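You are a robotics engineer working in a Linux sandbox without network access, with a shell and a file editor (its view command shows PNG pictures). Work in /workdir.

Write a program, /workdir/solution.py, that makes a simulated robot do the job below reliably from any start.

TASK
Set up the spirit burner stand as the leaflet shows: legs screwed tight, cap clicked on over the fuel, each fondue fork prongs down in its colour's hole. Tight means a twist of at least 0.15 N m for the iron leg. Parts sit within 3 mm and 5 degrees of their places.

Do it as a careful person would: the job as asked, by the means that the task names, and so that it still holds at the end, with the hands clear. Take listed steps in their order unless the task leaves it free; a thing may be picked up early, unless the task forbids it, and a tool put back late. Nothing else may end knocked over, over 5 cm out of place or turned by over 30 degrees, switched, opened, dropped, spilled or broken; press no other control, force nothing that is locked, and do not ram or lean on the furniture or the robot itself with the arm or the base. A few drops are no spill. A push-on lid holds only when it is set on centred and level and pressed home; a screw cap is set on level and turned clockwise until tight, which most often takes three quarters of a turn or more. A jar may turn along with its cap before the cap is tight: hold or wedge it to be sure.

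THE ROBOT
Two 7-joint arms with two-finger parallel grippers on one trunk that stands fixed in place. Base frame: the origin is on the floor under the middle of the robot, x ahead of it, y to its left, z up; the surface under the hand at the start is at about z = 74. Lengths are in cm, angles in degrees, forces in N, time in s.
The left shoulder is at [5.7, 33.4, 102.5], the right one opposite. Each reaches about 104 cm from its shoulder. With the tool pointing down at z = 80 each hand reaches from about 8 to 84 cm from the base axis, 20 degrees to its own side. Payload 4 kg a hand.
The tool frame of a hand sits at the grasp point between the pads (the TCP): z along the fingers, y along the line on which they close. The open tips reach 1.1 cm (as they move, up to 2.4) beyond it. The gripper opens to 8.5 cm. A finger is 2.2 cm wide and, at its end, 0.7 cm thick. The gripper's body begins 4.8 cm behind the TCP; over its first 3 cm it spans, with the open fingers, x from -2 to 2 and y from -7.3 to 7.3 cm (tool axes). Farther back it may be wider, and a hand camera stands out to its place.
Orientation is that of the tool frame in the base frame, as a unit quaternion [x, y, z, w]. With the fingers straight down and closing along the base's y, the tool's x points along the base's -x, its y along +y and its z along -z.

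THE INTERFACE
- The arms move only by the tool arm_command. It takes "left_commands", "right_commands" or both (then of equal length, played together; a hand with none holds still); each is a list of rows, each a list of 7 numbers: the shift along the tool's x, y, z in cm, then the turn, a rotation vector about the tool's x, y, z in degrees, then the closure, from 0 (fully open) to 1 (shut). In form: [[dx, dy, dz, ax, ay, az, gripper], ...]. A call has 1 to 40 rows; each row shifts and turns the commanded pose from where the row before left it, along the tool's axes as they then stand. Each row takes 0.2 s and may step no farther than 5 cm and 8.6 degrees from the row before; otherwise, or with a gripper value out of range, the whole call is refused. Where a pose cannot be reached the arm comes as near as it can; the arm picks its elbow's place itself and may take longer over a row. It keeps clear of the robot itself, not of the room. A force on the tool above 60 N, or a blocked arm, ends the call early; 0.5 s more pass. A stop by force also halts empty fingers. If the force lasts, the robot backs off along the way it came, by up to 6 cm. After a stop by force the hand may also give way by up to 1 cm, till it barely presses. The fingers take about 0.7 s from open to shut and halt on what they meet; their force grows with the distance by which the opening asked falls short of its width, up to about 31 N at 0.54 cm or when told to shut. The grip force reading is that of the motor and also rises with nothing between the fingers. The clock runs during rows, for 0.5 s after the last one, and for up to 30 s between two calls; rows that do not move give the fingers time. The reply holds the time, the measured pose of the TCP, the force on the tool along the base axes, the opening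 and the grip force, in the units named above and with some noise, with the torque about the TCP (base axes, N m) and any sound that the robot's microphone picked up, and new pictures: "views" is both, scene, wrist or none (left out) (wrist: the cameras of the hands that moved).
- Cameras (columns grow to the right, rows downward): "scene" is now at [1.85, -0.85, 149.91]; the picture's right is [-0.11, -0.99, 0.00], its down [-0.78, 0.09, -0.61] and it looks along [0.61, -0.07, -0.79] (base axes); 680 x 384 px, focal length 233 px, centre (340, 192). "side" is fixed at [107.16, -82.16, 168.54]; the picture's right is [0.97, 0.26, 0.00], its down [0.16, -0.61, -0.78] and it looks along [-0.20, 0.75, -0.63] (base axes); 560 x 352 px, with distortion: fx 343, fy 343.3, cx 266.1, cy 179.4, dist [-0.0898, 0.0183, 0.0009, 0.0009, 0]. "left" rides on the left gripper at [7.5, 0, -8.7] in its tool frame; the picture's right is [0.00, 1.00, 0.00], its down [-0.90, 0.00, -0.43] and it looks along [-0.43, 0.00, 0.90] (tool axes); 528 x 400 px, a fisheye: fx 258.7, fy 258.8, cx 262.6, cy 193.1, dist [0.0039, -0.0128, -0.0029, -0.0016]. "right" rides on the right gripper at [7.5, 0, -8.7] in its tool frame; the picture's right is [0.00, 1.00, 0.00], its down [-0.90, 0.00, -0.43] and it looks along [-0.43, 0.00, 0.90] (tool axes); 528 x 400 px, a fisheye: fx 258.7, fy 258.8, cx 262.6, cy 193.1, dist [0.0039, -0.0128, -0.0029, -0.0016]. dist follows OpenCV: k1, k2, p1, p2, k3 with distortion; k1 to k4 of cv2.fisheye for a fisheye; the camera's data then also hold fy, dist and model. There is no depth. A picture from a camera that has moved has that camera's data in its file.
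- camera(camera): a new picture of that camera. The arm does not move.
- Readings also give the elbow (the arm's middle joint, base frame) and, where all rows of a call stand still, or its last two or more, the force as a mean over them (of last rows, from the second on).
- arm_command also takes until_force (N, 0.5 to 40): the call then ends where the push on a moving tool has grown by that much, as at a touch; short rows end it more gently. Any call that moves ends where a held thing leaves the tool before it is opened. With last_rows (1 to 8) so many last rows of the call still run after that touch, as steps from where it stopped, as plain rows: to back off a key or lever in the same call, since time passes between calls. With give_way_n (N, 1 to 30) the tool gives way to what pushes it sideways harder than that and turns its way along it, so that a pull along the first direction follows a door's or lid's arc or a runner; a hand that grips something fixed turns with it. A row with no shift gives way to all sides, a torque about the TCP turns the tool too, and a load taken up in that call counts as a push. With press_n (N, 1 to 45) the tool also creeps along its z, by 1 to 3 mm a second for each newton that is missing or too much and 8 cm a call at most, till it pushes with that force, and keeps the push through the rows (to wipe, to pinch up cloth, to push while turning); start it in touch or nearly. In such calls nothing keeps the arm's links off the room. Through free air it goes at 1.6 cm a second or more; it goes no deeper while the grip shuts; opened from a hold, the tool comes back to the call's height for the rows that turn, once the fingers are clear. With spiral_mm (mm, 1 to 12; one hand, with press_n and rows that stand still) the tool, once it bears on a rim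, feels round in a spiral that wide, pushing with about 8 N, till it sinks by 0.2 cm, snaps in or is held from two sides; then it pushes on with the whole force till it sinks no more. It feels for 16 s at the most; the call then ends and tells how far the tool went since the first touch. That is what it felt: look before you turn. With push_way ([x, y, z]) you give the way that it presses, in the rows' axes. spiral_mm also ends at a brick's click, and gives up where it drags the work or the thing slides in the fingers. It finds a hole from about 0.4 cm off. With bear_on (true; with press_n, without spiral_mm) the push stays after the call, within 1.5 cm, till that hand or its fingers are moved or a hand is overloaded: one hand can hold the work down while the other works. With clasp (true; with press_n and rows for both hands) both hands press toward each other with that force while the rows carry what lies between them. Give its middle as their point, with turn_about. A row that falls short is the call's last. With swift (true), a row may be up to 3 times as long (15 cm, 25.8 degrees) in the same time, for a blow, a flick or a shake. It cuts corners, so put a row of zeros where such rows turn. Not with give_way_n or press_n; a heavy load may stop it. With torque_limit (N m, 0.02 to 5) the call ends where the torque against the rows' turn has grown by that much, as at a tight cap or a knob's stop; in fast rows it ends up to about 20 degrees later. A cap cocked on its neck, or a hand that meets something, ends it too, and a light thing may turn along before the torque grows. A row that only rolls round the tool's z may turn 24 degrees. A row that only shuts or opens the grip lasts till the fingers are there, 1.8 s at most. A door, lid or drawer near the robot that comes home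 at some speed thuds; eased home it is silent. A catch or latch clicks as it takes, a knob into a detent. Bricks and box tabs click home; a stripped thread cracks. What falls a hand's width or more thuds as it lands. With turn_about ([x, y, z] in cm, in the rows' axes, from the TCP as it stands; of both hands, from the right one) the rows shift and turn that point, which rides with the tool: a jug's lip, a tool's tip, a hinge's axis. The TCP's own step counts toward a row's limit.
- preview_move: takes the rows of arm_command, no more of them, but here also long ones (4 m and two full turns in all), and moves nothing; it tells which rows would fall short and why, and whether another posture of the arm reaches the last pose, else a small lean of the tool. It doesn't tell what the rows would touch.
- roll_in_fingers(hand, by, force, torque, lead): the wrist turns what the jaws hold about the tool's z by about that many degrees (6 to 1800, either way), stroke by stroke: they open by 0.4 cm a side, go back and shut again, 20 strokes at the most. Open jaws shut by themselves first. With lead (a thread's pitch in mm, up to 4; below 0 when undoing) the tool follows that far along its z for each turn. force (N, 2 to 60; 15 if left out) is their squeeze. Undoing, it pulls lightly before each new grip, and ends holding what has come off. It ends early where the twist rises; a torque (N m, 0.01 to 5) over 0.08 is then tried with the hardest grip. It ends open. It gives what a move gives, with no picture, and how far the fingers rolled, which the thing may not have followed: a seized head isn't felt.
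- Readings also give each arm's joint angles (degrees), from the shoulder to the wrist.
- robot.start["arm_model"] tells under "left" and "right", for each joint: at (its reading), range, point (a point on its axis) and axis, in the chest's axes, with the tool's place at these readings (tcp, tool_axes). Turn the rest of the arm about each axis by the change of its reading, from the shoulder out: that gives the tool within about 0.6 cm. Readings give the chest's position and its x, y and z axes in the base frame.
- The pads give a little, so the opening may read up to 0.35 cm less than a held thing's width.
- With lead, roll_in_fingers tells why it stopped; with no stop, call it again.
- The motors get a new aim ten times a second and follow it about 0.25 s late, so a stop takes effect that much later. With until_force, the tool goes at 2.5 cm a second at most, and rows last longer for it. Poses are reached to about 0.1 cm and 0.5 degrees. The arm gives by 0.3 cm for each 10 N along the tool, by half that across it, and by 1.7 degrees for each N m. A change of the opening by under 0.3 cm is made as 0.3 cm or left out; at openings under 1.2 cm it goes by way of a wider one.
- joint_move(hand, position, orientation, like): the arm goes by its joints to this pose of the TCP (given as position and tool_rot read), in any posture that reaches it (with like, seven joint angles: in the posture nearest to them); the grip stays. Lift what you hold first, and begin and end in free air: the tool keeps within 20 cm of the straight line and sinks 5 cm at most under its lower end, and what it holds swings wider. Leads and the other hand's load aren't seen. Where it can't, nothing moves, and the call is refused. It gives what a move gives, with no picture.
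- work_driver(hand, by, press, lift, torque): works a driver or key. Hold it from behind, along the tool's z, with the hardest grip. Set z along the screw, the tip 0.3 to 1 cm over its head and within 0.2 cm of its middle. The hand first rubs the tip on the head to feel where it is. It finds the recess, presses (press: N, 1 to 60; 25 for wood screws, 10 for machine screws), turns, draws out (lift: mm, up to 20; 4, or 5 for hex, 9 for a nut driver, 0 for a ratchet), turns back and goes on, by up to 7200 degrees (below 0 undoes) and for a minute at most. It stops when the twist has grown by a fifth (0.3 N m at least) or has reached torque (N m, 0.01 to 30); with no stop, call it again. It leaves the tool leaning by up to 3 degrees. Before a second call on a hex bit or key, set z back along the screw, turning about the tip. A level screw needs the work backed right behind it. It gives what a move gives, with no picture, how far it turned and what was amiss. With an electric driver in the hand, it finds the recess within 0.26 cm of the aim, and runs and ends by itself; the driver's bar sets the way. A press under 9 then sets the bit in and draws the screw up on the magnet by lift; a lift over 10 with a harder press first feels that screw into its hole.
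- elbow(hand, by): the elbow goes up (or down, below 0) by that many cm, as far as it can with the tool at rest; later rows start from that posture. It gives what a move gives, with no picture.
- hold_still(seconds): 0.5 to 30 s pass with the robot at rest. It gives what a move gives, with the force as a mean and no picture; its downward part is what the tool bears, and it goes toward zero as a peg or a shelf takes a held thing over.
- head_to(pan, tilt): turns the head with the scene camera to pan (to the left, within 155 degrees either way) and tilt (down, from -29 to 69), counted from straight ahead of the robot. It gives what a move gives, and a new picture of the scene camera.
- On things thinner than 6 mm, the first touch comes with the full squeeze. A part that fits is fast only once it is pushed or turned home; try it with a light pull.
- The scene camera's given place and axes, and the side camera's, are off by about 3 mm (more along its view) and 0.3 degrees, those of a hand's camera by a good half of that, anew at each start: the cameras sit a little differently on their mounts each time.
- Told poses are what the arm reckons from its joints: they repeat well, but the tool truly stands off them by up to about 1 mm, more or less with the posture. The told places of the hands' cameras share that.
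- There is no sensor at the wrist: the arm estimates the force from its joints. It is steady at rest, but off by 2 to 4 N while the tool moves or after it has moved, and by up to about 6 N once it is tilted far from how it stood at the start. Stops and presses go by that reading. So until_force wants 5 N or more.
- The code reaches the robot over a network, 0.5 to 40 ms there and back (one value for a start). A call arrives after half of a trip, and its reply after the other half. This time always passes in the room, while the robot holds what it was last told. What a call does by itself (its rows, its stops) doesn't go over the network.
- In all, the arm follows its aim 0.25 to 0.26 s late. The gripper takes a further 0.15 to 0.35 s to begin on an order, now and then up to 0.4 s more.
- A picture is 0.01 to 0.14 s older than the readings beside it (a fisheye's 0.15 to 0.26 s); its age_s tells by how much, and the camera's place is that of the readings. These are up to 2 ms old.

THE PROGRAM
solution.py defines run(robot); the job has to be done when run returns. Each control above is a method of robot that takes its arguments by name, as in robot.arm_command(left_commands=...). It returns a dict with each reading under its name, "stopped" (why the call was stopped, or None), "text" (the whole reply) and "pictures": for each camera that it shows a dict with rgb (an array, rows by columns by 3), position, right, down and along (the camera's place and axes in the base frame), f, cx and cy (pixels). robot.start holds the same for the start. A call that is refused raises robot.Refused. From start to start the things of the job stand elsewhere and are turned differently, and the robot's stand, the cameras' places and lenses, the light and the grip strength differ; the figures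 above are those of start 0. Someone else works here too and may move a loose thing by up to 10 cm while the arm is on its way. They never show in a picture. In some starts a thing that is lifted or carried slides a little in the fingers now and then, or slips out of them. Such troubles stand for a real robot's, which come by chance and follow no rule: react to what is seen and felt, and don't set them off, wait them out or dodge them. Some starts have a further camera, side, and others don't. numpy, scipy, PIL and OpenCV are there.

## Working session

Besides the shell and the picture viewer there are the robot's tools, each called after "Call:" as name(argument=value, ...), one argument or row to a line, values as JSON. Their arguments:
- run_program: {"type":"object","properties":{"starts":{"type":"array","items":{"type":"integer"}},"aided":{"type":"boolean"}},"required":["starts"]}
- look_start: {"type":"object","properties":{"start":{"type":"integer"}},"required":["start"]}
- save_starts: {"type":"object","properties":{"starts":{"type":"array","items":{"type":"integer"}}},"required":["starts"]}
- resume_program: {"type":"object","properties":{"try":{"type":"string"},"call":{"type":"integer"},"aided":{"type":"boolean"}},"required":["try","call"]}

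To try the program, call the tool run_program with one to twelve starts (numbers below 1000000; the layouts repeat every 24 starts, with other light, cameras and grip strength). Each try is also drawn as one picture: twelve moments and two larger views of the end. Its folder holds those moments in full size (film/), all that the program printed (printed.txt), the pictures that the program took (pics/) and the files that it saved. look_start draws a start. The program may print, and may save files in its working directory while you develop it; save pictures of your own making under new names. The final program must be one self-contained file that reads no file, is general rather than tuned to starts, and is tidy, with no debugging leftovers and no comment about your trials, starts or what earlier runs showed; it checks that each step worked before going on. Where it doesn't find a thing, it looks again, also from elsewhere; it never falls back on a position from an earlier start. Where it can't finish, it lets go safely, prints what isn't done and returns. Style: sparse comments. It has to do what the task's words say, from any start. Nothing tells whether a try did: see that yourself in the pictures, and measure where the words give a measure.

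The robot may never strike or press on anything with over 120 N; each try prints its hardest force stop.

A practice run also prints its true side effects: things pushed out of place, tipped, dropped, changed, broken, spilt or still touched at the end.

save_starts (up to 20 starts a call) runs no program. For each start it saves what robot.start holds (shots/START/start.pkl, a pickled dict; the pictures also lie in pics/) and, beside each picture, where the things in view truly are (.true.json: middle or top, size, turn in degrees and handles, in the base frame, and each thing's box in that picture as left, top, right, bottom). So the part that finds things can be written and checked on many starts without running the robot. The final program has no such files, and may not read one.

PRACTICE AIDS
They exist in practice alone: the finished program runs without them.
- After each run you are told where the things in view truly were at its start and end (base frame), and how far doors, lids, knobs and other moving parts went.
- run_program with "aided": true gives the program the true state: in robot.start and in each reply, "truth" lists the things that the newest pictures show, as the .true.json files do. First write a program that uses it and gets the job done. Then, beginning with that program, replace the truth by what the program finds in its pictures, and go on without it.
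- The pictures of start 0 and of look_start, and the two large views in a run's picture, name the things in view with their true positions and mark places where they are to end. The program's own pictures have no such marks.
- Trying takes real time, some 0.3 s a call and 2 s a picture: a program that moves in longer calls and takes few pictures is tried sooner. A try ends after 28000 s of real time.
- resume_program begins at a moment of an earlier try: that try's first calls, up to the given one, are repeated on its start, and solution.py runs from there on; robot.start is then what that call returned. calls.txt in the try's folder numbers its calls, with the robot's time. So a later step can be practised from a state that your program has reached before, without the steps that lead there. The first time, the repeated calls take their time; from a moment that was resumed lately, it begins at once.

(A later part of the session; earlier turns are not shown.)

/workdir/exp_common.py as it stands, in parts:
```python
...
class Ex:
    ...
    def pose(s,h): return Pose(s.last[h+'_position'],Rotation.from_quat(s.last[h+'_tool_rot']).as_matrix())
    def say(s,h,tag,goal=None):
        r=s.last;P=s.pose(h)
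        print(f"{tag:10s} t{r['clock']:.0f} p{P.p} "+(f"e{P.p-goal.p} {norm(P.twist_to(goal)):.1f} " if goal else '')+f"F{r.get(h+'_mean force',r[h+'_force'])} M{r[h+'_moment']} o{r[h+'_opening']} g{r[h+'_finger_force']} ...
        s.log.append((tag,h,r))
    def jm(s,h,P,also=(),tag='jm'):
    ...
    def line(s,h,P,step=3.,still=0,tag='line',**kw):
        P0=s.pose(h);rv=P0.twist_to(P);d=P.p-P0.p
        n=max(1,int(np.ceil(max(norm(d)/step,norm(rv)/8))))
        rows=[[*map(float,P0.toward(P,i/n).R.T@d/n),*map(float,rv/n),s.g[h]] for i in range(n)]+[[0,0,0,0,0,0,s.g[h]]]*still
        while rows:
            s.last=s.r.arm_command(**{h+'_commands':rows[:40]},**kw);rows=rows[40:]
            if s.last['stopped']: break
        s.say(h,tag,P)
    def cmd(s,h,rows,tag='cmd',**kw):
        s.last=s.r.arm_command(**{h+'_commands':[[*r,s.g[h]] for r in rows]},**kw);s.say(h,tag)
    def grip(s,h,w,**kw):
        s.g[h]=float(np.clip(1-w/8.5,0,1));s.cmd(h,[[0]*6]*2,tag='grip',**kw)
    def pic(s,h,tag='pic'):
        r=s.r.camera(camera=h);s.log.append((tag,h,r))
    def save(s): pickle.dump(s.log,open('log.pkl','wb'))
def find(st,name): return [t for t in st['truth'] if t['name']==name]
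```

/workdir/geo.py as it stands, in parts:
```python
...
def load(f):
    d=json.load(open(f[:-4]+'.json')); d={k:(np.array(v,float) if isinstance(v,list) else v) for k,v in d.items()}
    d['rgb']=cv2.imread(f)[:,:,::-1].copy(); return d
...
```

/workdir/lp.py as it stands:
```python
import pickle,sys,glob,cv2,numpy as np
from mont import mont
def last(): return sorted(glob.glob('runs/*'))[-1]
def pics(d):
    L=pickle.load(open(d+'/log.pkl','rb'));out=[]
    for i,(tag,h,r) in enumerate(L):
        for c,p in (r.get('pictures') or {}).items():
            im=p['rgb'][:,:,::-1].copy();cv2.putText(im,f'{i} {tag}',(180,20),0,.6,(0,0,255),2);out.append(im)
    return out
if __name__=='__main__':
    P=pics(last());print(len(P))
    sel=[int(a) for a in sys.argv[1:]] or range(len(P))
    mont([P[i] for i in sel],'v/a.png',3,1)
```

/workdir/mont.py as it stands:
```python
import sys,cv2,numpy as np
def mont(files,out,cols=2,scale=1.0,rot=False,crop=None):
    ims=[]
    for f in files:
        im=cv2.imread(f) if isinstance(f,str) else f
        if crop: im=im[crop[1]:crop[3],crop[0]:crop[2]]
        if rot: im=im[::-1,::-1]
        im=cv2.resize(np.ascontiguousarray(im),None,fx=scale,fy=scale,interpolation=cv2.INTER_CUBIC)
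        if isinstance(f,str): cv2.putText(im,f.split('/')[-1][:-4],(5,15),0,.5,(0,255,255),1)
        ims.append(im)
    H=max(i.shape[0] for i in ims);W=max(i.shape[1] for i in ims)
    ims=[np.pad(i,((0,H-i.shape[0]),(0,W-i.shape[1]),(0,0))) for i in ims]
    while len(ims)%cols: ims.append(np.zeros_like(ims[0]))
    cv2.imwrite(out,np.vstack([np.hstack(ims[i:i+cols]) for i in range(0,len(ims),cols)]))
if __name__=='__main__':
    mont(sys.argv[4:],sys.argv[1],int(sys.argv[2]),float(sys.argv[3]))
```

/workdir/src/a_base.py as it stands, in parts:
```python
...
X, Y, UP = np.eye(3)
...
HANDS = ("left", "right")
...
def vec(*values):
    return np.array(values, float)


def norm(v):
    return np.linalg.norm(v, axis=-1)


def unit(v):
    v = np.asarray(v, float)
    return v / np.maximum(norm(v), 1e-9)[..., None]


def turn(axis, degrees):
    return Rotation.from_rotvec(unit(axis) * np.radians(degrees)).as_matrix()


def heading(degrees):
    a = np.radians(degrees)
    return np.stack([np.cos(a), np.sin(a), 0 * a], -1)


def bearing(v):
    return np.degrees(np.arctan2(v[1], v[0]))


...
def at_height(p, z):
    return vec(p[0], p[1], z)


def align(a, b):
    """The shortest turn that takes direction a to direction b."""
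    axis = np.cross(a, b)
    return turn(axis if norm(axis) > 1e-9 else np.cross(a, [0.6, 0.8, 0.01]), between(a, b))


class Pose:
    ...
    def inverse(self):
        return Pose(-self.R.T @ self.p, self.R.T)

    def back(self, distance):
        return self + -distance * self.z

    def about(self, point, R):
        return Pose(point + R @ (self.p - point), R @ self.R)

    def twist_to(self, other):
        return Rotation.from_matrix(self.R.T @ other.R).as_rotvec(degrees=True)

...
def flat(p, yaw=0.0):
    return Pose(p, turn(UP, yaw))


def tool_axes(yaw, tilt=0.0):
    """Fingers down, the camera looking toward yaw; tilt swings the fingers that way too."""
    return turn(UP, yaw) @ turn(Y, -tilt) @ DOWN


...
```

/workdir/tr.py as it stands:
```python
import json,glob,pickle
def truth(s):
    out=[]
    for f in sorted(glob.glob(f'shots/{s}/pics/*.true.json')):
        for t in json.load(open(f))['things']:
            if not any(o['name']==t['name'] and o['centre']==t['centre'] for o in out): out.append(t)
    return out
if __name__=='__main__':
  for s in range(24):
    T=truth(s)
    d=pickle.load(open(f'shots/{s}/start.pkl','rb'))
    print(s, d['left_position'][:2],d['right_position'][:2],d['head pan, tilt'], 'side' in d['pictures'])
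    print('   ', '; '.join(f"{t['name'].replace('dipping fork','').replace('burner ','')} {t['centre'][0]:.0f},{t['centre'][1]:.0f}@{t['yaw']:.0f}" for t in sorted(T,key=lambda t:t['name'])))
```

```bash
cd /workdir; cat > exp1.py <<'E'
def run(robot):
    print([k for k in robot.start if not k.startswith(('left','right'))])
    if 'arm_model' not in robot.start: return
    e=Ex(robot)
    try: main(e,robot)
    finally: e.save()
def main(e,robot):
    h='left'
    for i,tq in enumerate((.22,.22,.3)):
        e.last=robot.roll_in_fingers(hand=h,by=720,force=25,torque=tq,lead=.8);e.g[h]=1-e.last[h+'_opening']/8.5;e.say(h,'roll');print(e.last['stopped'],[(t['centre'],t['yaw']) for t in robot.camera(camera=h)['truth'] if t['name']=='fondue board' or abs(t['centre'][2]-80.7)<.5])
    e.grip(h,0)
    for i in range(8):
        e.cmd(h,[[0,0,0,0,0,3]],tag='turn');print([(t['centre'],t['yaw']) for t in robot.camera(camera=h)['truth'] if t['name']=='fondue board' or abs(t['centre'][2]-80.7)<.5])
    e.grip(h,5);P=e.pose(h);e.line(h,P+12*UP)
    b=[t for t in robot.camera(camera='scene')['truth'] if t['name']=='fondue board'][0];B=flat(at_height(b['centre'],74),b['yaw'])
    P=Pose(B@[11,0,5.5],tool_axes(b['yaw']+90));e.grip(h,7)
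    e.jm(h,P+16*UP);e.line(h,P);e.grip(h,0);e.line(h,P+vec(-4,0,0),step=1,still=2);e.line(h,P+vec(-12,0,0),step=1,still=2);e.grip(h,7);e.line(h,e.pose(h)+15*UP)
E
cat src/a_base.py src/b_arm.py exp_common.py exp1.py > solution.py
```

```text
(no output)
```

Call:
resume_program(
  try="012_start15",
  call=46,
  aided=true,
)

```text
start 15: the program ran to its end; ended at 266 s after 34 calls; force stops 0; side effects: none; picture: runs/013_start15/film.png
truly, at the start (base frame, cm): fondue board middle [45.9, 2.6, 77.5], turned -60.0 degrees; burner cup middle [66.1, -11.6, 75.2], turned -178.0 degrees; fuel tin middle [74.9, -32.2, 75.4], turned -68.0 degrees; pot ring middle [48.4, 41.8, 74.7], turned 84.0 degrees; small caquelon middle [77.1, 43.2, 77.4], turned -70.0 degrees; red dipping fork middle [60.6, -19.5, 76.1], turned -98.0 degrees; yellow dipping fork middle [59.9, -23.6, 76.1], turned -98.0 degrees; green dipping fork middle [59.3, -27.8, 76.1], turned -98.0 degrees; blue dipping fork middle [58.7, -32.0, 76.1], turned -98.0 degrees; iron leg middle [79.1, 21.6, 75.3], turned 84.0 degrees; iron leg middle [38.8, 25.7, 75.3], turned -100.0 degrees; iron leg middle [49.1, 26.2, 75.3], turned 164.0 degrees; burner cap middle [53.4, -40.4, 75.1], turned 176.0 degrees; fork rest middle [57.7, -25.4, 75.0], turned -98.0 degrees
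truly, at the end (base frame, cm): fondue board middle [34.5, 2.5, 77.5], turned -63.0 degrees; burner cup middle [66.1, -11.6, 75.2], turned -178.0 degrees; fuel tin middle [74.9, -32.2, 75.4], turned -68.0 degrees; pot ring middle [48.4, 41.8, 74.7], turned 84.0 degrees; small caquelon middle [77.1, 43.2, 77.4], turned -70.0 degrees; red dipping fork middle [60.6, -19.5, 76.1], turned -98.0 degrees; yellow dipping fork middle [59.9, -23.6, 76.1], turned -98.0 degrees; green dipping fork middle [59.3, -27.8, 76.1], turned -98.0 degrees; blue dipping fork middle [58.7, -32.0, 76.1], turned -98.0 degrees; iron leg middle [79.1, 21.6, 75.3], turned 84.0 degrees; iron leg middle [38.4, 8.8, 80.7], turned -12.0 degrees; iron leg middle [49.1, 26.2, 75.3], turned 164.0 degrees; burner cap middle [53.4, -40.4, 75.1], turned 176.0 degrees; fork rest middle [57.7, -25.4, 75.0], turned -98.0 degrees
t the wrist rose to the torque asked for [([45.8, 2.6, 77.5], -59.0), ([49.4, 9.1, 80.7], -9.0)]
grip       t242 p[49.43  8.98 83.65] F[1.37, 0.0, 0.36] M[-0.12, 0.03, 0.04] o2.55 g31.8  
turn       t243 p[49.43  8.98 83.65] F[0.8, -0.7, 0.4] M[-0.13, 0.04, 0.61] o2.55 g31.3  
[([45.8, 2.6, 77.5], -59.0), ([49.4, 9.1, 80.7], -9.0)]
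turn       t244 p[49.42  8.99 83.65] F[-0.6, -0.4, 0.8] M[-0.24, -0.22, 0.49] o2.6 g31.3  
[([45.8, 2.6, 77.5], -59.0), ([49.4, 9.1, 80.7], -9.0)]
turn       t244 p[49.42  8.95 83.65] F[0.1, -1.7, 0.6] M[-0.16, -0.05, 0.28] o2.6 g31.6  
[([45.8, 2.6, 77.5], -59.0), ([49.4, 9.1, 80.7], -9.0)]
turn       t245 p[49.41  8.98 83.65] F[-1.0, -0.3, 1.7] M[-0.12, -0.14, 0.34] o2.6 g31.9  
[([45.8, 2.6, 77.5], -59.0), ([49.4, 9.1, 80.7], -9.0)]
turn       t246 p[49.41  8.97 83.65] F[0.5, 0.7, 1.5] M[-0.27, 0.2, 0.24] o2.6 g32.1  
[([45.8, 2.6, 77.5], -59.0), ([49.4, 9.1, 80.7], -9.0)]
turn       t246 p[49.41  8.97 83.66] F[-0.1, -1.0, 1.9] M[-0.1, 0.05, 0.2] o2.55 g31.5  
[([45.8, 2.6, 77.5], -59.0), ([49.4, 9.1, 80.7], -9.0)]
turn       t247 p[49.4   8.96 83.66] F[-0.5, -0.7, 0.8] M[-0.08, -0.09, 0.27] o2.55 g32.1  
[([45.8, 2.6, 77.5], -59.0), ([49.4, 9.1, 80.7], -9.0)]
turn       t248 p[49.4   8.98 83.66] F[-0.3, -0.3, 1.1] M[0.02, -0.04, 0.51] o2.55 g31.6  
[([45.8, 2.6, 77.5], -59.0), ([49.4, 9.1, 80.7], -9.0)]
grip       t249 p[49.4   8.98 83.65] F[0.22, -0.7, 0.63] M[0.06, 0.05, 0.08] o4.99 g0.0  
line       t251 p[49.52  9.07 95.72] e[0.12 0.09 0.07] 0.0 F[-0.4, 0.4, 0.6] M[-0.21, -0.16, 0.11] o4.99 g0.1  
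grip       t252 p[49.45  9.08 95.62] F[0.48, -0.09, 0.92] M[-0.11, 0.13, 0.21] o7.0 g0.0  
   low 95.5 1 [ 13.2  32.9 -26.6  82.2  15.9  69.5  48.9] [ 29.  48. -30.  55.  22.  81.  95.]
jm         t255 p[51.39 -6.8  95.56] e[-0.08  0.03  0.06] 0.2 F[-0.1, 0.6, 1.5] M[-0.21, -0.06, 0.0] o7.0 g0.0  
line       t257 p[51.53 -6.91 79.42] e[ 0.06 -0.08 -0.08] 0.2 F[0.4, -0.4, 0.8] M[0.01, 0.14, 0.15] o7.0 g0.1  
grip       t259 p[51.41 -6.62 79.44] F[-2.41, 2.86, 1.83] M[-0.12, -0.29, 0.27] o4.0 g31.6  
line       t260 p[47.8  -6.97 79.4 ] e[ 0.33 -0.14 -0.1 ] 1.1 F[4.81, 1.45, 1.48] M[0.51, 0.65, -0.56] o4.05 g31.4  
line       t263 p[39.35 -7.09 79.38] e[-0.12 -0.26 -0.12] 0.3 F[4.4, -0.36, 0.74] M[0.45, 0.38, -0.62] o4.16 g32.2  
grip       t264 p[39.26 -7.09 79.51] F[1.3, -0.8, -0.43] M[0.02, 0.18, 0.05] o7.0 g0.0  
line       t266 p[39.23 -7.06 94.56] e[-0.03  0.03  0.05] 0.2 F[0.5, -0.7, 0.4] M[-0.09, -0.05, 0.09] o7.0 g0.0
```

```bash
cd /workdir; d=$(ls -d runs/* | tail -1); echo $d; cut -c1-400 $d/printed.txt | head -16
```

```text
runs/013_start15
['stopped', 'text', 'clock', 'chest position', 'chest axes', 'head pan, tilt', 'taken', 'truth', 'pictures', 'arm_model']
roll       t217 p[49.43  9.03 83.63] F[0.62, -0.16, 0.88] M[-0.17, 0.04, 0.1] o3.87 g0.0 the twist at the wrist rose to the torque asked for ['fingers rolled: 71.0', 'strokes: 3']
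the twist at the wrist rose to the torque asked for [([45.8, 2.6, 77.5], -59.0), ([49.4, 9.1, 80.7], -6.0)]
roll       t229 p[49.43  9.03 83.64] F[-0.27, 0.27, 1.3] M[-0.07, -0.01, 0.03] o3.87 g0.0 the twist at the wrist rose to the torque asked for ['fingers rolled: 1.0', 'strokes: 2']
the twist at the wrist rose to the torque asked for [([45.8, 2.6, 77.5], -59.0), ([49.4, 9.1, 80.7], -8.0)]
roll       t241 p[49.43  8.98 83.65] F[1.34, 0.01, 0.25] M[-0.09, 0.06, 0.05] o3.87 g0.0 the twist at the wrist rose to the torque asked for ['fingers rolled: 2.0', 'strokes: 2']
the twist at the wrist rose to the torque asked for [([45.8, 2.6, 77.5], -59.0), ([49.4, 9.1, 80.7], -9.0)]
grip       t242 p[49.43  8.98 83.65] F[1.37, 0.0, 0.36] M[-0.12, 0.03, 0.04] o2.55 g31.8  
turn       t243 p[49.43  8.98 83.65] F[0.8, -0.7, 0.4] M[-0.13, 0.04, 0.61] o2.55 g31.3  
[([45.8, 2.6, 77.5], -59.0), ([49.4, 9.1, 80.7], -9.0)]
turn       t244 p[49.42  8.99 83.65] F[-0.6, -0.4, 0.8] M[-0.24, -0.22, 0.49] o2.6 g31.3  
[([45.8, 2.6, 77.5], -59.0), ([49.4, 9.1, 80.7], -9.0)]
turn       t244 p[49.42  8.95 83.65] F[0.1, -1.7, 0.6] M[-0.16, -0.05, 0.28] o2.6 g31.6  
[([45.8, 2.6, 77.5], -59.0), ([49.4, 9.1, 80.7], -9.0)]
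turn       t245 p[49.41  8.98 83.65] F[-1.0, -0.3, 1.7] M[-0.12, -0.14, 0.34] o2.6 g31.9  
[([45.8, 2.6, 77.5], -59.0), ([49.4, 9.1, 80.7], -9.0)]
```

```bash
cd /workdir; sed -i "/print('   low'/d" exp_common.py; cat > exp1.py <<'E'
def run(robot):
    e=Ex(robot)
    try: main(e,robot)
    finally: e.save()
def campose(tgt,d,yaw,el):
    R=tool_axes(yaw,90-el-25.5);al=R@[-.43,0,.903]
    return Pose(np.array(tgt)-d*al-R@[7.5,0,-8.7],R)
def main(e,robot):
    st=robot.start
    b=find(st,'fondue board')[0];B=flat(at_height(b['centre'],74),b['yaw'])
    e.jm('right',Pose([50,-35,100],tool_axes(-60)))
    h='left'
    t=find(st,'pot ring')[0];c=at_height(t['centre'],74)
    P=Pose(c+5.7*heading(t['yaw']+30)+2.45*UP,tool_axes(t['yaw']+30-90))
    e.grip(h,6);e.jm(h,P+12*UP);e.line(h,P+4*UP);e.line(h,P,step=1,until_force=8,still=3,tag='down');e.grip(h,0,views='wrist')
    e.line(h,P+1*UP,still=4,tag='lift');e.line(h,P+22*UP,still=4,views='wrist',tag='lift')
    Q=P+(vec(62,14,96)-c);e.line(h,Q)
    e.jm('right',campose([62,14,96.5],24,75,3));e.pic('right')
    e.jm('right',campose([62,14,96.5],22,75,-15));e.pic('right')
    e.jm('right',campose([62,14,96.5],22,75,20));e.pic('right')
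    e.pic(h)
    e.line(h,P+18*UP);e.line(h,P+1*UP);e.line(h,P+-.5*UP,step=.3,until_force=6,tag='touch');e.grip(h,6);e.line(h,P+20*UP)
    t=find(st,'small caquelon')[0];c=at_height(t['centre'],74)-3.45*heading(t['yaw'])
    P=Pose(c+6.15*heading(180)+6.3*UP,tool_axes(90))
    e.grip(h,4);e.jm(h,P+12*UP,also=[P]);e.pic(h);e.line(h,P+4*UP);e.line(h,P,step=1,until_force=8,still=3,tag='down');e.grip(h,0,views='wrist')
    e.line(h,P+1*UP,still=4,tag='lift');e.line(h,P+12*UP,still=4,views='wrist',tag='lift')
    Q=P+(vec(66,16,92)-c);e.line(h,Q,still=3,views='wrist')
    e.jm('right',campose([66,16,95],24,70,3));e.pic('right')
    e.jm('right',campose([66,16,95],22,70,-15));e.pic('right')
    print([t for t in e.log[-1][2]['truth'] if t['name']=='small caquelon'])
    e.line(h,P+12*UP);e.line(h,P+1*UP);e.line(h,P+-.5*UP,step=.3,until_force=6,tag='touch');e.grip(h,4);e.line(h,P+14*UP)
    e.jm(h,Pose([45,45,100],tool_axes(60)))
    h='right'
    t=find(st,'blue dipping fork')[0];a=heading(t['yaw']+90);c=np.array(t['centre'])
    R=tool_axes(t['yaw']+90,50)@turn(UP,180);P=Pose(c-6.5*a,R).back(1.0)
    e.grip(h,3);e.jm(h,P.back(8)+12*UP);e.line(h,P.back(6),still=2,views='wrist');e.line(h,P);e.line(h,P);e.grip(h,0,views='wrist')
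    held=e.pose(h).inverse()@Pose(c+11*a,align(-UP,a))
    e.line(h,P+25*UP,views='wrist',still=2)
    tip=B@[11,6,7];G=Pose(tip)@held.inverse();G=G.about(tip,turn(UP,20-bearing(G.z)))
    e.jm(h,G+8*UP);e.line(h,G+1.5*UP);e.line(h,G+1.5*UP,views='wrist',still=1)
    e.jm('left',campose(tip+3*UP,17,-70,25)+12*UP);e.line('left',campose(tip+3*UP,17,-70,25),still=2,views='wrist')
    print([t for t in e.last['truth'] if t['name']=='blue dipping fork'],tip)
    e.line(h,G+-7*UP,step=.3,until_force=5,views='wrist',tag='insert');e.pic('left')
    e.grip(h,3);e.line(h,e.pose(h).back(6),views='wrist',still=2);e.pic('left')
E
cat src/a_base.py src/b_arm.py exp_common.py exp1.py > solution.py
```

```text
(no output)
```

Call:
run_program(
  starts=[15],
  aided=true,
)

```text
start 15: the program crashed; ended at 86 s after 45 calls; force stops 0; side effects: none; picture: runs/014_start15/film.png
truly, at the start (base frame, cm): fondue board middle [45.9, 2.6, 77.5], turned -60.0 degrees; burner cup middle [66.1, -11.6, 75.2], turned -178.0 degrees; fuel tin middle [74.9, -32.2, 75.4], turned -68.0 degrees; pot ring middle [48.4, 41.8, 74.7], turned 84.0 degrees; small caquelon middle [77.1, 43.2, 77.4], turned -70.0 degrees; red dipping fork middle [60.6, -19.5, 76.1], turned -98.0 degrees; yellow dipping fork middle [59.9, -23.6, 76.1], turned -98.0 degrees; green dipping fork middle [59.3, -27.8, 76.1], turned -98.0 degrees; blue dipping fork middle [58.7, -32.0, 76.1], turned -98.0 degrees; iron leg middle [79.1, 21.6, 75.3], turned 84.0 degrees; iron leg middle [38.8, 25.7, 75.3], turned -100.0 degrees; iron leg middle [49.1, 26.2, 75.3], turned 164.0 degrees; burner cap middle [53.4, -40.4, 75.1], turned 176.0 degrees; fork rest middle [57.7, -25.4, 75.0], turned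 -98.0 degrees
truly, at the end (base frame, cm): fondue board middle [45.9, 2.6, 77.5], turned -60.0 degrees; burner cup middle [66.1, -11.6, 75.2], turned -178.0 degrees; fuel tin middle [74.9, -32.2, 75.4], turned -68.0 degrees; pot ring middle [48.4, 41.9, 74.7], turned 83.0 degrees; small caquelon middle [76.6, 42.6, 77.4], turned -75.0 degrees; red dipping fork middle [60.6, -19.5, 76.1], turned -98.0 degrees; yellow dipping fork middle [59.9, -23.6, 76.1], turned -98.0 degrees; green dipping fork middle [59.3, -27.8, 76.1], turned -98.0 degrees; blue dipping fork middle [58.7, -32.0, 76.1], turned -98.0 degrees; iron leg middle [79.1, 21.6, 75.3], turned 84.0 degrees; iron leg middle [38.8, 25.7, 75.3], turned -100.0 degrees; iron leg middle [49.1, 26.2, 75.3], turned 164.0 degrees; burner cap middle [53.4, -40.4, 75.1], turned 176.0 degrees; leaflet middle [93.9, 4.5, 87.3], turned -90.0 degrees; fork rest middle [57.7, -25.4, 75.0], turned -98.0 degrees
, -0.07] o4.05 g0.0  
down       t57 p[69.72 46.44 80.33] e[-0.05 -0.    0.03] 0.2 F[-0.14, 0.05, 1.76] M[-0.18, 0.07, 0.27] o4.05 g0.1  
grip       t58 p[69.7  46.42 80.31] F[-0.08, 0.3, 0.57] M[-0.03, 0.26, 0.14] o0.48 g29.5  
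lift       t60 p[69.73 46.4  81.29] e[-0.04 -0.04 -0.01] 0.3 F[0.42, -0.03, -4.56] M[0.02, 0.31, -0.07] o0.48 g29.6  
lift       t62 p[69.71 46.47 92.26] e[-0.06  0.03 -0.04] 0.4 F[0.44, 0.01, -3.74] M[0.01, 0.22, -0.02] o0.48 g30.3  
line       t65 p[59.95 15.95 98.29] e[ 0.1  -0.05 -0.01] 0.2 F[-0.06, -0.82, -4.14] M[0.02, 0.29, 0.01] o0.48 g29.6  
jm         t69 p[61.63  4.03 98.7 ] e[-0.01  0.01 -0.01] 0.1 F[-1.1, 0.1, -3.8] M[0.35, -0.13, -0.34] o8.51 g0.1  
jm         t72 p[62.15  5.31 95.12] e[ 0.03 -0.04  0.01] 0.0 F[-2.5, 0.5, -4.5] M[0.45, -0.2, -0.29] o8.51 g0.0  
[{'name': 'small caquelon', 'centre': [66.8, 12.2, 95.4], 'size': [19.8, 12.9, 6.8], 'yaw': -75.0, 'tilt': 1, 'foot_top_z': [91.9, 98.8]}]
line       t74 p[69.72 46.52 92.39] e[-0.05  0.08  0.09] 0.3 F[0.9, -0.7, -4.0] M[0.08, 0.39, 0.07] o0.48 g30.1  
line       t76 p[69.73 46.44 81.27] e[-0.04 -0.   -0.03] 0.2 F[1.1, -1.9, -4.5] M[0.31, 0.43, 0.11] o0.48 g30.0  
touch      t77 p[69.78 46.42 80.32] e[ 0.01 -0.02  0.52] 0.4 F[0.7, 0.0, -1.0] M[-0.15, 0.18, 0.05] o0.48 g30.1  the force on the tool changed by as much as was asked 
grip       t79 p[69.79 46.42 80.33] F[-0.34, -0.19, 0.66] M[-0.12, -0.11, 0.14] o4.0 g0.0  
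line       t80 p[69.75 46.41 94.23] e[-0.02 -0.03 -0.07] 0.4 F[-0.3, -0.5, -0.3] M[0.06, -0.16, 0.16] o4.0 g0.0  
jm         t84 p[ 44.97  44.97 100.02] e[-0.03 -0.03  0.02] 0.2 F[1.3, -0.1, 1.4] M[0.08, 0.22, 0.11] o4.0 g0.1  
grip       t86 p[62.12  5.33 95.12] F[-1.85, 0.59, -4.61] M[0.39, -0.33, -0.26] o3.04 g0.1  
Traceback (most recent call last):
  File "solution.py", line 221, in run
    try: main(e,robot)
         ~~~~^^^^^^^^^
  File "solution.py", line 254, in main
    e.grip(h,3);e.jm(h,P.back(8)+12*UP);e.line(h,P.back(6),still=2,views='wrist');e.line(h,P);e.line(h,P);e.grip(h,0,views='wrist')
                ~~~~^^^^^^^^^^^^^^^^^^^
  File "solution.py", line 196, in jm
    if best is None: raise Failed('no ik '+str(P.p))
                     ^^^^^^^^^^^^^^^^^^^^^^^^^^^^^^^
<run_path>.Failed: no ik [ 45.44 -30.14  93.89]
```

```bash
cd /workdir; d=$(ls -d runs/* | tail -1); echo $d; cut -c1-250 $d/printed.txt | grep -v "^line\|^jm" | head -14; python3 lp.py
```

```text
runs/014_start15
grip       t4 p[ 41.47  19.86 108.54] F[0.32, -0.03, 0.22] M[0.0, 0.05, -0.03] o6.05 g0.1  
down       t10 p[46.04 47.   76.52] e[-0.04 -0.01  0.07] 0.3 F[-0.13, 0.37, 0.77] M[-0.02, 0.0, 0.18] o6.05 g0.0  
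grip       t12 p[46.04 46.97 76.48] F[-0.17, -0.74, 1.55] M[0.02, 0.14, -0.05] o4.29 g31.8  
lift       t13 p[46.12 47.03 77.46] e[0.04 0.02 0.01] 0.2 F[0.1, -0.39, -3.88] M[0.01, 0.16, 0.0] o4.29 g31.4  
lift       t16 p[46.05 47.03 98.41] e[-0.03  0.02 -0.04] 0.2 F[0.78, -0.38, -2.92] M[0.16, 0.11, 0.24] o4.29 g32.0  
touch      t44 p[46.08 47.08 76.45] e[-0.    0.07  0.5 ] 0.1 F[0.5, -0.4, -2.2] M[0.24, 0.18, 0.06] o4.29 g31.7  the force on the tool changed by as much as was asked 
grip       t45 p[46.09 47.08 76.46] F[0.67, 0.05, 0.49] M[-0.01, 0.15, 0.04] o6.05 g0.1  
grip       t48 p[46.02 46.96 96.52] F[0.36, -0.07, 0.04] M[-0.1, -0.03, 0.18] o4.05 g0.0  
down       t57 p[69.72 46.44 80.33] e[-0.05 -0.    0.03] 0.2 F[-0.14, 0.05, 1.76] M[-0.18, 0.07, 0.27] o4.05 g0.1  
grip       t58 p[69.7  46.42 80.31] F[-0.08, 0.3, 0.57] M[-0.03, 0.26, 0.14] o0.48 g29.5  
lift       t60 p[69.73 46.4  81.29] e[-0.04 -0.04 -0.01] 0.3 F[0.42, -0.03, -4.56] M[0.02, 0.31, -0.07] o0.48 g29.6  
lift       t62 p[69.71 46.47 92.26] e[-0.06  0.03 -0.04] 0.4 F[0.44, 0.01, -3.74] M[0.01, 0.22, -0.02] o0.48 g30.3  
[{'name': 'small caquelon', 'centre': [66.8, 12.2, 95.4], 'size': [19.8, 12.9, 6.8], 'yaw': -75.0, 'tilt': 1, 'foot_top_z': [91.9, 98.8]}]
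touch      t77 p[69.78 46.42 80.32] e[ 0.01 -0.02  0.52] 0.4 F[0.7, 0.0, -1.0] M[-0.15, 0.18, 0.05] o0.48 g30.1  the force on the tool changed by as much as was asked 
12
```

View /workdir/v/a.png

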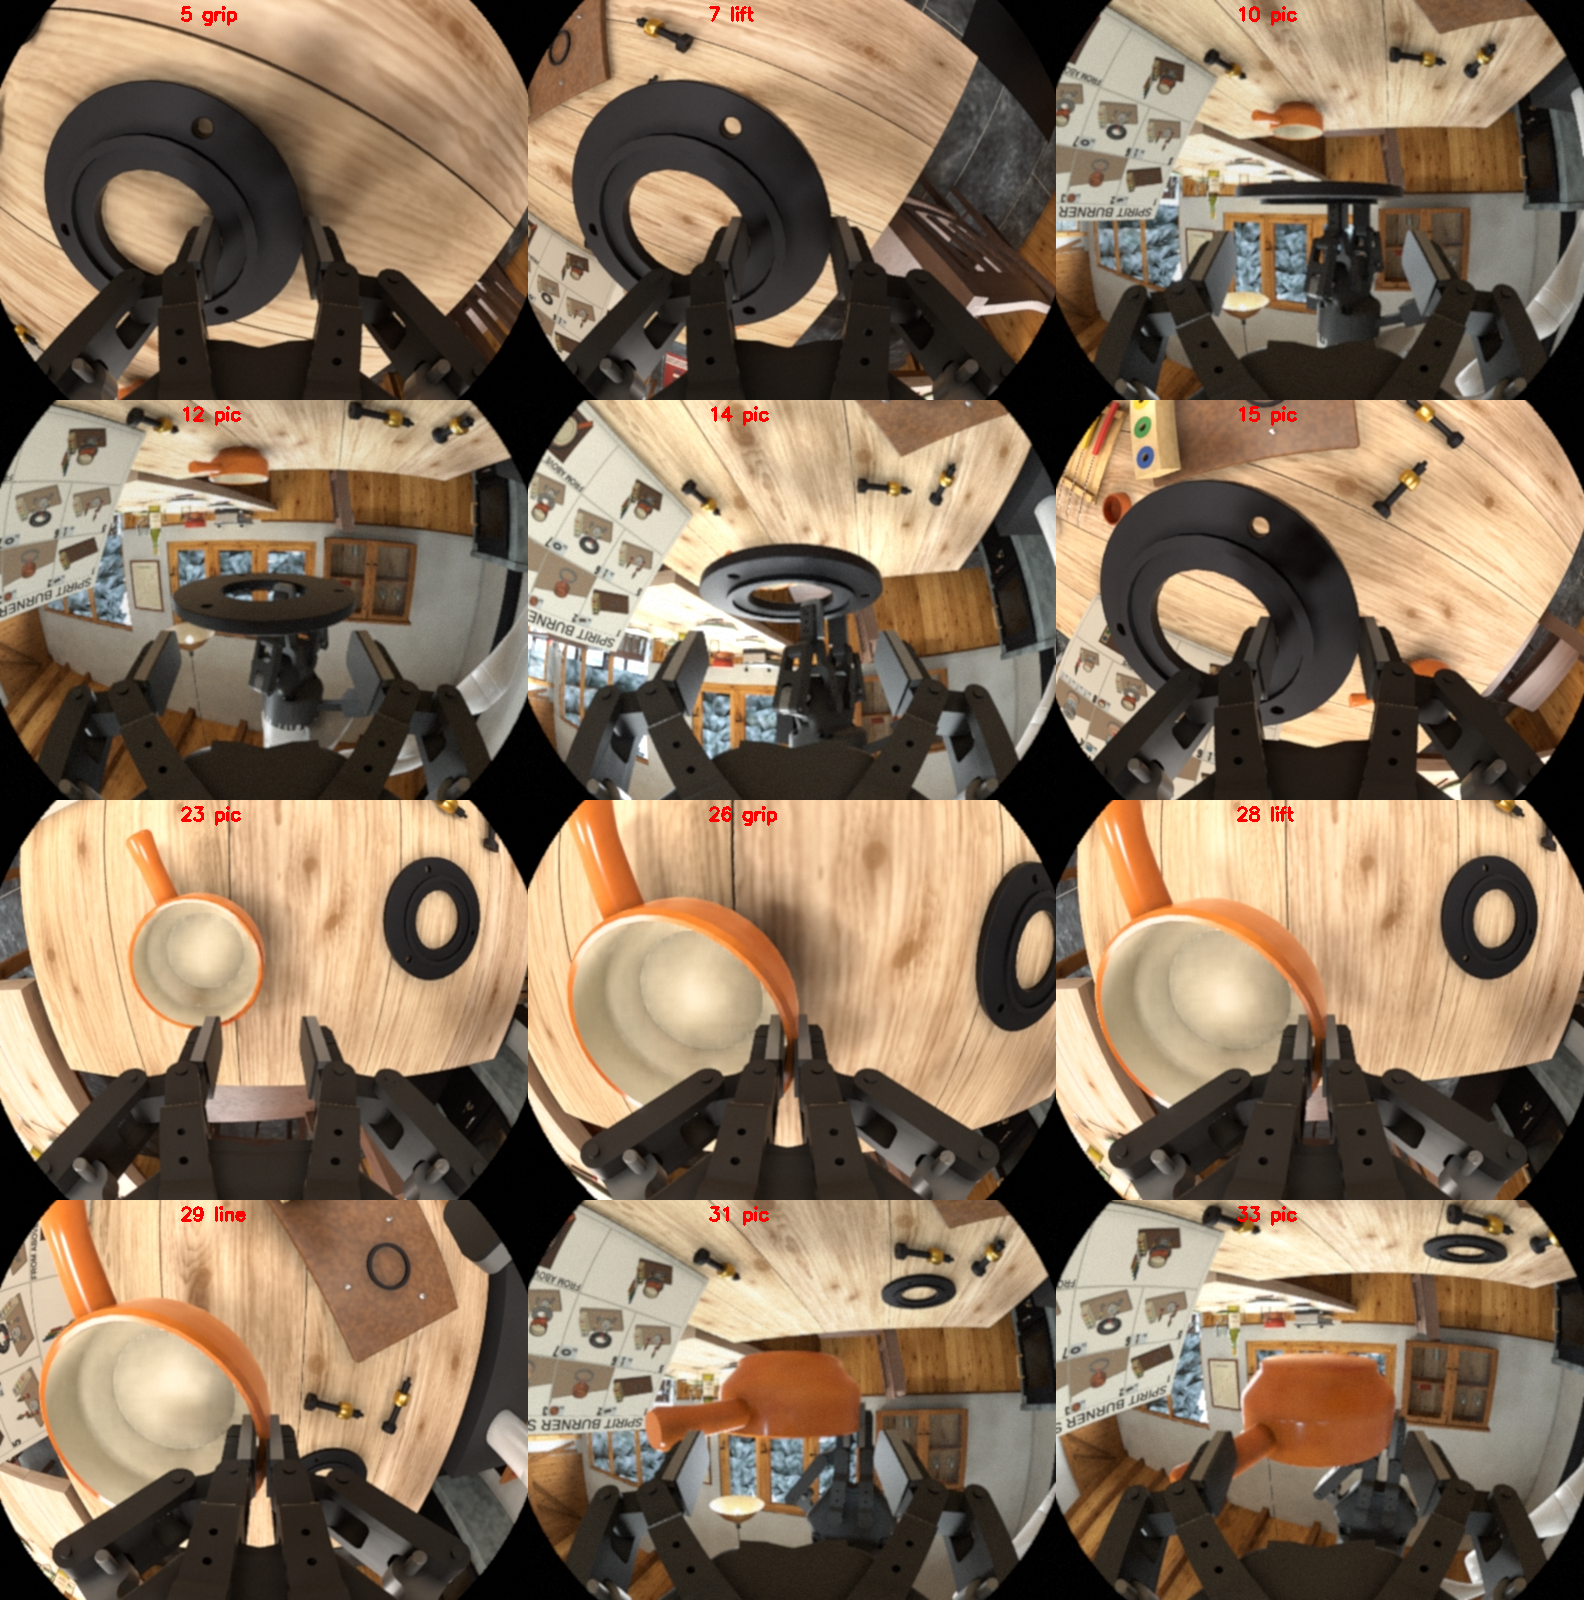

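```bash
cd /workdir; cat > lib.py <<'E'
import glob,pickle,json,time,sys,os
for _f in sorted(glob.glob('/workdir/src/[a-y]_*.py')): exec(compile(open(_f).read(),_f,'exec'))
np.set_printoptions(precision=3,suppress=True,linewidth=170)
from mont import mont
from tr import truth
def start(s): return pickle.load(open(f'/workdir/shots/{s}/start.pkl','rb'))
def loadpic(f):
    d=json.load(open(f[:-4]+'.json')); d={k:(np.array(v,float) if isinstance(v,list) else v) for k,v in d.items()}
    d['rgb']=cv2.imread(f)[:,:,::-1].copy(); return d
def show(view,pts=(),S=2,gain=1.0,crop=None,cols=((0,0,255),(0,255,0),(255,0,0),(255,0,255))):
    im=(255*(np.clip(view.rgb,0,255)/255)**(1/gain)).astype(np.uint8)[:,:,::-1]
    im=cv2.resize(im,None,fx=S,fy=S,interpolation=cv2.INTER_CUBIC)
    for k,P in enumerate(pts):
        for u in (view.project(P) if np.shape(P)[-1]==3 else np.array(P)):
            x,y=np.round((u+.5)*S-.5).astype(int)
            if 0<=x<im.shape[1]-1 and 0<=y<im.shape[0]-1: im[y:y+(2 if S>2 else 1),x:x+(2 if S>2 else 1)]=cols[k%4]
    if crop is not None:
        c,r=crop;x,y=np.clip(np.array(c)-r,0,None).astype(int)*S;im=im[y:y+2*r*S,x:x+2*r*S]
    return im
E
cat > src/c_view.py <<'E'
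MOUNT = Pose([7.5, 0, -8.72], np.array([[0, 1, 0], [-0.9028, 0, -0.43], [-0.43, 0, 0.9028]]).T)
MOUNT.R = Rotation.from_matrix(MOUNT.R).as_matrix()


def finger_tip(opening):
    """How far the finger tips reach beyond the TCP."""
    return np.interp(opening, [0, 1.7, 3.4, 5.1, 6.8, 8.5], [2.42, 2.42, 2.3, 2.06, 1.67, 1.1])


def box_edges(low, high, count=7):
    grid = np.array(list(itertools.product(np.linspace(0, 1, count), repeat=3)))
    grid = grid[((grid == 0) | (grid == 1)).sum(1) >= 2]
    return np.array(low) + grid * (np.array(high) - np.array(low))


class View:
    """One picture with its camera's geometry; a hand's view knows the tool's pose too."""

    def __init__(self, picture, mount=MOUNT, opening=None):
        self.rgb = np.asarray(picture["rgb"], np.float32)[..., :3]
        axes = np.array([picture["right"], picture["down"], picture["along"]], float).T
        self.pose = Pose(picture["position"], Rotation.from_matrix(axes).as_matrix())
        self.focal = vec(picture["f"], picture.get("fy", picture["f"]))
        self.centre = vec(picture["cx"], picture["cy"])
        self.lens = picture["dist"] if picture.get("model") == "fisheye" else None
        self.free = np.zeros(self.rgb.shape[:2], np.uint8)
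        self.free[2:-2, 2:-2] = 1
        self.tool = None
        if self.lens is not None:
            rows, columns = np.indices(self.free.shape)
            self.free[np.hypot(columns - self.centre[0], rows - self.centre[1]) > 262] = 0
            self.tool = self.pose @ MOUNT.inverse()
            self.pose = self.tool @ mount
            if opening is not None:
                self.hide_gripper(opening)

    def bent(self, angle):
        return angle * np.polyval([*self.lens[::-1], 1], angle * angle)

    def project(self, points):
        local = (np.asarray(points, float) - self.pose.p) @ self.pose.R
        if self.lens is None:
            return self.centre + self.focal * local[..., :2] / np.maximum(local[..., 2:], 1e-3)
        off = norm(local[..., :2]) + 1e-12
        angle = np.minimum(np.arctan2(off, local[..., 2]), 1.6)
        return self.centre + self.focal * local[..., :2] * (self.bent(angle) / off)[..., None]

    def sample(self, image, pixels):
        grid = np.clip(pixels, -9, 9999).astype(np.float32)
        shape = grid.shape[:-1]
        grid = grid.reshape(-1, shape[-1], 2)
        values = cv2.remap(image, grid[..., 0], grid[..., 1], cv2.INTER_LINEAR)
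        return values.reshape(shape + image.shape[2:])

    def sees(self, pixels):
        return self.sample(self.free, pixels) > 0

    def hide(self, points, border=3):
        hull = cv2.convexHull(np.round(self.project(points)).astype(np.int32).clip(-3000, 3000))
        cv2.fillConvexPoly(self.free, hull, 0)
        cv2.polylines(self.free, [hull], True, 0, 2 * border + 1)

    def hide_gripper(self, opening):
        half, tip = opening / 2, finger_tip(opening)
        root = box_edges([-1.95, 0.6, -8], [1.95, 2.0, -7.5])
        knuckle = box_edges([-1.95, half + 0.3, tip - 5.2], [1.95, half + 1.4, tip - 4.1])
        link = box_edges([-1.4, half + 1, tip - 5.6], [1.4, half + 3.2, tip - 4.2])
        parts = (box_edges([-1.1, half, tip - 3.8], [1.1, half + 0.8, tip]),
                 box_edges([-0.7, half + 0.5, tip - 4.5], [0.8, half + 1.5, tip - 0.9]),
                 np.r_[root, knuckle], np.r_[root + [0, 4.5, 0], link], np.r_[root, link],
                 box_edges([-1.7, 0, -8], [1.7, 2.6, -4.8]))
        for part, side in itertools.product(parts, (1, -1)):
            self.hide(self.tool @ (part * [1, side, 1]))


BRIGHT = vec(1, 1, 1) / 3
DARK = -BRIGHT


def edge(points, tangent, outward, tone):
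    """Edge samples, one row each; tone weighs red, green, blue so that the inside is higher."""
    return np.hstack(np.broadcast_arrays(np.asarray(points, float), tangent, outward, tone))


def segment(a, b, outward, tone, spacing=0.4):
    a, b = np.array(a, float), np.array(b, float)
    parts = np.linspace(0, 1, max(2, int(norm(b - a) / spacing) + 1))[:, None]
    return edge(a + parts * (b - a), unit(b - a), outward, tone)


def circle(radius, z, tone, centre=(0, 0), count=72, inward=False):
    out = heading(np.arange(count) * 360 / count)
    return edge(vec(*centre, z) + radius * out, np.cross(UP, out), -out if inward else out, tone)


def facing(edges, eye):
    """The cosine between each edge's outward way and the way to the eye."""
    return (unit(eye - edges[:, :3]) * edges[:, 6:9]).sum(1)


def wall(top, depth, eye):
    """The outline of a wall below its top edge: its foot where it faces the eye."""
    edges = top.copy()
    edges[facing(top, eye) > 0, 2] -= depth
    return edges


def edge_profiles(view, edges, pose, reach):
    """How sharply the tone falls outward across each edge, within reach pixels of it."""
    points = pose @ edges[:, :3]
    pixels = view.project(points)
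    along = unit(view.project(points + 0.01 * edges[:, 3:6] @ pose.R.T) - pixels)
    normal = along[:, ::-1] * [1, -1]
    out = view.project(points + 0.01 * edges[:, 6:9] @ pose.R.T) - pixels
    normal *= np.where((normal * out).sum(1) < 0, -1, 1)[:, None]
    steps = np.arange(-reach - 3, reach + 3.1, 0.5)
    track = pixels[:, None] + steps[:, None] * normal[:, None]
    colours = sum(view.sample(view.rgb, track + k * along[:, None]) for k in (-1, 0, 1)) / 3
    tone = np.einsum("nsc,nc->ns", colours, edges[:, 9:12])
    fall = -5 * ndimage.gaussian_filter1d(tone, 1.6, axis=1, order=1, mode="nearest")
    level = ndimage.uniform_filter1d(colours.mean(2), 11, axis=1)
    fall = fall / (level + 25) * view.sees(track)
    return pixels, normal, steps[6:-6], fall[:, 6:-6], view.sees(pixels)


def nudged(pose, x, axes):
    """The pose shifted (cm) and turned (degrees) along the given axes, about its origin."""
    R = Rotation.from_rotvec(axes @ x[3:6], degrees=True).as_matrix()
    return Pose(pose.p + axes @ x[:3], R @ pose.R)


class Fit:
    """Moves a model until its edges lie on those in the views; slack is the spread allowed."""

    def __init__(self, views, outline, pose, slack, reaches=(7, 4, 2.5, 2), axes=np.eye(3), world=None):
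        spread = np.maximum(np.r_[slack, 0.25], 1e-5)
        x = np.zeros(7)
        self.pose, self.score, self.count = pose, 0.0, 0
        self.spread = spread[:6]
        for reach in reaches:
            rows = [self.measure(view, outline, pose, x, axes, reach, world) for view in views]
            J, miss, weight, self.edges = (np.concatenate(part) for part in zip(*rows))
            self.count = len(miss)
            if self.count < 8:
                self.score = 0.0
                return
            step = np.zeros(7)
            for scale in np.geomspace(max(reach / 2, 0.6), max(reach / 6, 0.45), 7):
                w = weight / (1 + ((miss - J @ step) / scale) ** 2) ** 2
                H = J.T @ (J * w[:, None]) + np.diag(spread ** -2.0)
                step = np.linalg.solve(H, J.T @ (w * miss) - x / spread ** 2)
            x = x + step
            self.miss = miss - J @ step
            self.found = (np.abs(self.miss) < 1.0) & (weight > 0.15)
            self.pose, self.score = nudged(pose, x, axes), self.found.mean()
            self.shift, self.spread = x[:6], np.sqrt(np.diag(np.linalg.inv(H)))[:6]

    @staticmethod
    def measure(view, outline, start, x, axes, reach, world):
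        pose = nudged(start, x, axes)
        edges = outline(pose.inverse() @ view.pose.p)
        pixels, normal, steps, fall, seen = edge_profiles(view, edges, pose, reach)
        if world is not None:
            seen &= world.in_sight(pose @ edges[:, :3], view.pose.p)
        peaks = np.where((fall[:, 1:-1] >= fall[:, :-2]) & (fall[:, 1:-1] > fall[:, 2:]), fall[:, 1:-1], 0)
        best = 1 + np.argmax(peaks / (1 + (steps[1:-1] / reach) ** 2), 1)
        row = np.arange(len(edges))
        a, b, c = fall[row, best - 1], fall[row, best], fall[row, best + 1]
        miss = steps[best] + np.clip(0.25 * (a - c) / np.minimum(a - 2 * b + c, -1e-9), -0.3, 0.3) - x[6]
        strength = np.maximum(peaks[row, best - 1], 0)
        J = [((view.project(nudged(start, x + 0.01 * d, axes) @ edges[:, :3]) - pixels) * normal).sum(1) * 100
             for d in np.eye(7)[:6]]
        weight = strength ** 2 / (strength ** 2 + 0.1 ** 2)
        return np.c_[np.array(J).T, np.ones(len(edges))][seen], miss[seen], weight[seen], edges[seen]


E
cat > t1.py <<'E'
from lib import *
M=[]
for s in range(64):
    st=start(s)
    for h in HANDS:
        c=st['pictures'][h];T=Pose(st[h+'_position'],np.array(st['chest axes']).T@np.array(st['arm_model'][h]['tool_axes']).T)
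        m=T.inverse()@Pose(c['position'],np.array([c['right'],c['down'],c['along']]).T)
        M.append([*m.p,*MOUNT.twist_to(m)])
print(np.mean(M,0),np.std(M,0))
# gripper outline model
def rays(v,uv):
    d=(np.array(uv,float)-v.centre)/v.focal;r=norm(d);t=r.copy()
    for i in range(9): t=t*r/v.bent(t)
    return np.c_[d/r[:,None]*np.sin(t)[:,None],np.cos(t)]@v.pose.R.T
V=[]
for s in range(64):
    st=start(s)
    for h in HANDS:
        v=View(st['pictures'][h]);v.pose=MOUNT;V.append(v)
seg=[((173,236),(177,254),1,-4.26,1),((175.5,273),(163,307),1,-4.26,1),((139,248),(125,272),0,.7,-1),((57,299),(41,337),0,1.3,-1),((155,328),(167,348),0,1.95,1),((121,348),(135,378),0,1.95,-1),((104,358),(98,386),0,-1.3,1),((212,343.5),(232,345),0,1.5,2),((240,346.5),(256,349.5),0,1.5,2),((181,357),(198,351),0,1.7,2)]
S=[]
for a,b,ax,val,o in seg:
    r=rays(V[0],[a,b]);P=MOUNT.p+r*((val-MOUNT.p[ax])/r[:,ax])[:,None]
    S.append((P,vec(0,o,0) if o!=2 else vec(0,0,1)))
def build(S):
    E=[segment(P[0]*[1,k,1],P[1]*[1,k,1],o*[1,k,1],DARK,norm(P[1]-P[0])/5.5) for P,o in S for k in (1,-1)]
    return np.vstack(E)
def fitall(E):
    F=[]
    for v in V:
        f=Fit([v],lambda eye:E,Pose([0,0,0]),[.25,.25,.3,.2,.2,.2],(18,10,5,3,2));F.append(f)
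    return F
for it in range(5):
    E=build(S);F=fitall(E)
    cams=np.array([[*(MOUNT.inverse()@f.pose.inverse()@MOUNT).p,*MOUNT.twist_to(f.pose.inverse()@MOUNT)] for f in F])
    print(it,np.percentile([f.score for f in F],[0,10,50]),cams.mean(0),cams.std(0),np.median([np.median(np.abs(f.miss)) for f in F]))
    mean=np.mean([f.shift for f in F],0);G=nudged(Pose([0,0,0]),mean*[1,0,1,0,1,0],np.eye(3))
    new=[]
    for k,(P,o) in enumerate(S):
        A=[];y=[]
        for v,f in zip(V,F):
            for side in (0,1):
                e=E[(2*k+side)*6:(2*k+side+1)*6];mir=vec(1,1-2*side,1)
                px,n,steps,fall,seen=edge_profiles(v,e,f.pose,3)
                b=np.argmax(fall[:,1:-1],1)+1;r=np.arange(6);a_,b_,c_=fall[r,b-1],fall[r,b],fall[r,b+1]
                m=steps[b]+np.clip(.25*(a_-c_)/np.minimum(a_-2*b_+c_,-1e-9),-.3,.3)
                Jp=np.stack([((v.project(f.pose@(e[:,:3]+.01*d*mir))-px)*n).sum(1)*100 for d in np.eye(3)],1)
                t=np.linspace(0,1,6)[:,None];ok=b_>.15
                A.append(np.c_[Jp*(1-t),Jp*t][ok]);y.append(m[ok])
        A=np.vstack(A);y=np.concatenate(y);w=np.ones(len(y));pr=np.ones(6)/.4
        if k<2: pr[[1,4]]=1e3
        for j in range(6):
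            d=np.linalg.solve(A.T@(A*w[:,None])+np.diag(pr**2),A.T@(w*y));w=1/(1+((y-A@d)/.5)**2)
        new.append((G@(P+d.reshape(2,3)),o))
        if it==4: print(k,len(y),new[-1][0].round(2).ravel(),np.median(np.abs(y)).round(2))
    S=new
pickle.dump(S,open('gripS.pkl','wb'))
i=np.argsort([f.score for f in F])
mont([show(V[k],[F[k].pose@E[:,:3]],2,1.6)[400:] for k in (i[0],i[1],i[60])],'v/a.png',1)
E
python3 t1.py
```

```text
[ 7.505  0.003 -8.74  -0.012  0.008 -0.006] [0.042 0.045 0.037 0.053 0.045 0.052]
0 [0.415 0.554 0.65 ] [ 0.014  0.049  0.073  0.034  0.01  -0.048] [0.108 0.104 0.197 0.027 0.034 0.047] 0.5004949068364658
1 [0.415 0.82  0.949] [0.007 0.003 0.003 0.026 0.077 0.021] [0.105 0.103 0.195 0.037 0.061 0.077] 0.13876693705093415
2 [0.432 0.811 0.944] [0.006 0.    0.    0.002 0.082 0.019] [0.105 0.104 0.195 0.035 0.061 0.079] 0.13025514977922042
3 [0.407 0.818 0.95 ] [0.006 0.    0.    0.002 0.084 0.019] [0.105 0.104 0.195 0.035 0.061 0.079] 0.1268997378358604
4 [0.415 0.814 0.953] [ 0.006  0.    -0.     0.002  0.084  0.019] [0.105 0.104 0.195 0.034 0.061 0.078] 0.12579983328534736
0 1462 [ 0.7  -4.26  1.04 -0.4  -4.26  1.04] 0.16
1 1484 [-1.01 -4.26  0.16 -1.02 -4.26 -2.05] 0.16
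2 1506 [ 0.86 -5.48 -0.26  0.78 -5.54 -1.92] 0.15
3 1038 [ 1.27 -7.28 -4.52  1.23 -7.09 -6.33] 0.12
4 1439 [ 1.93 -2.75 -5.18  1.97 -2.27 -5.74] 0.16
5 1359 [ 1.92 -3.51 -6.04  1.9  -2.88 -6.79] 0.16
6 1522 [-1.08 -6.04 -5.06 -1.1  -5.87 -6.39] 0.14
7 1491 [ 1.36 -1.31 -5.07  1.36 -0.79 -5.07] 0.14
8 1479 [ 1.35 -0.53 -5.12  1.39 -0.13 -5.25] 0.13
9 1464 [ 1.13 -2.22 -5.64  1.27 -1.75 -5.35] 0.4
```

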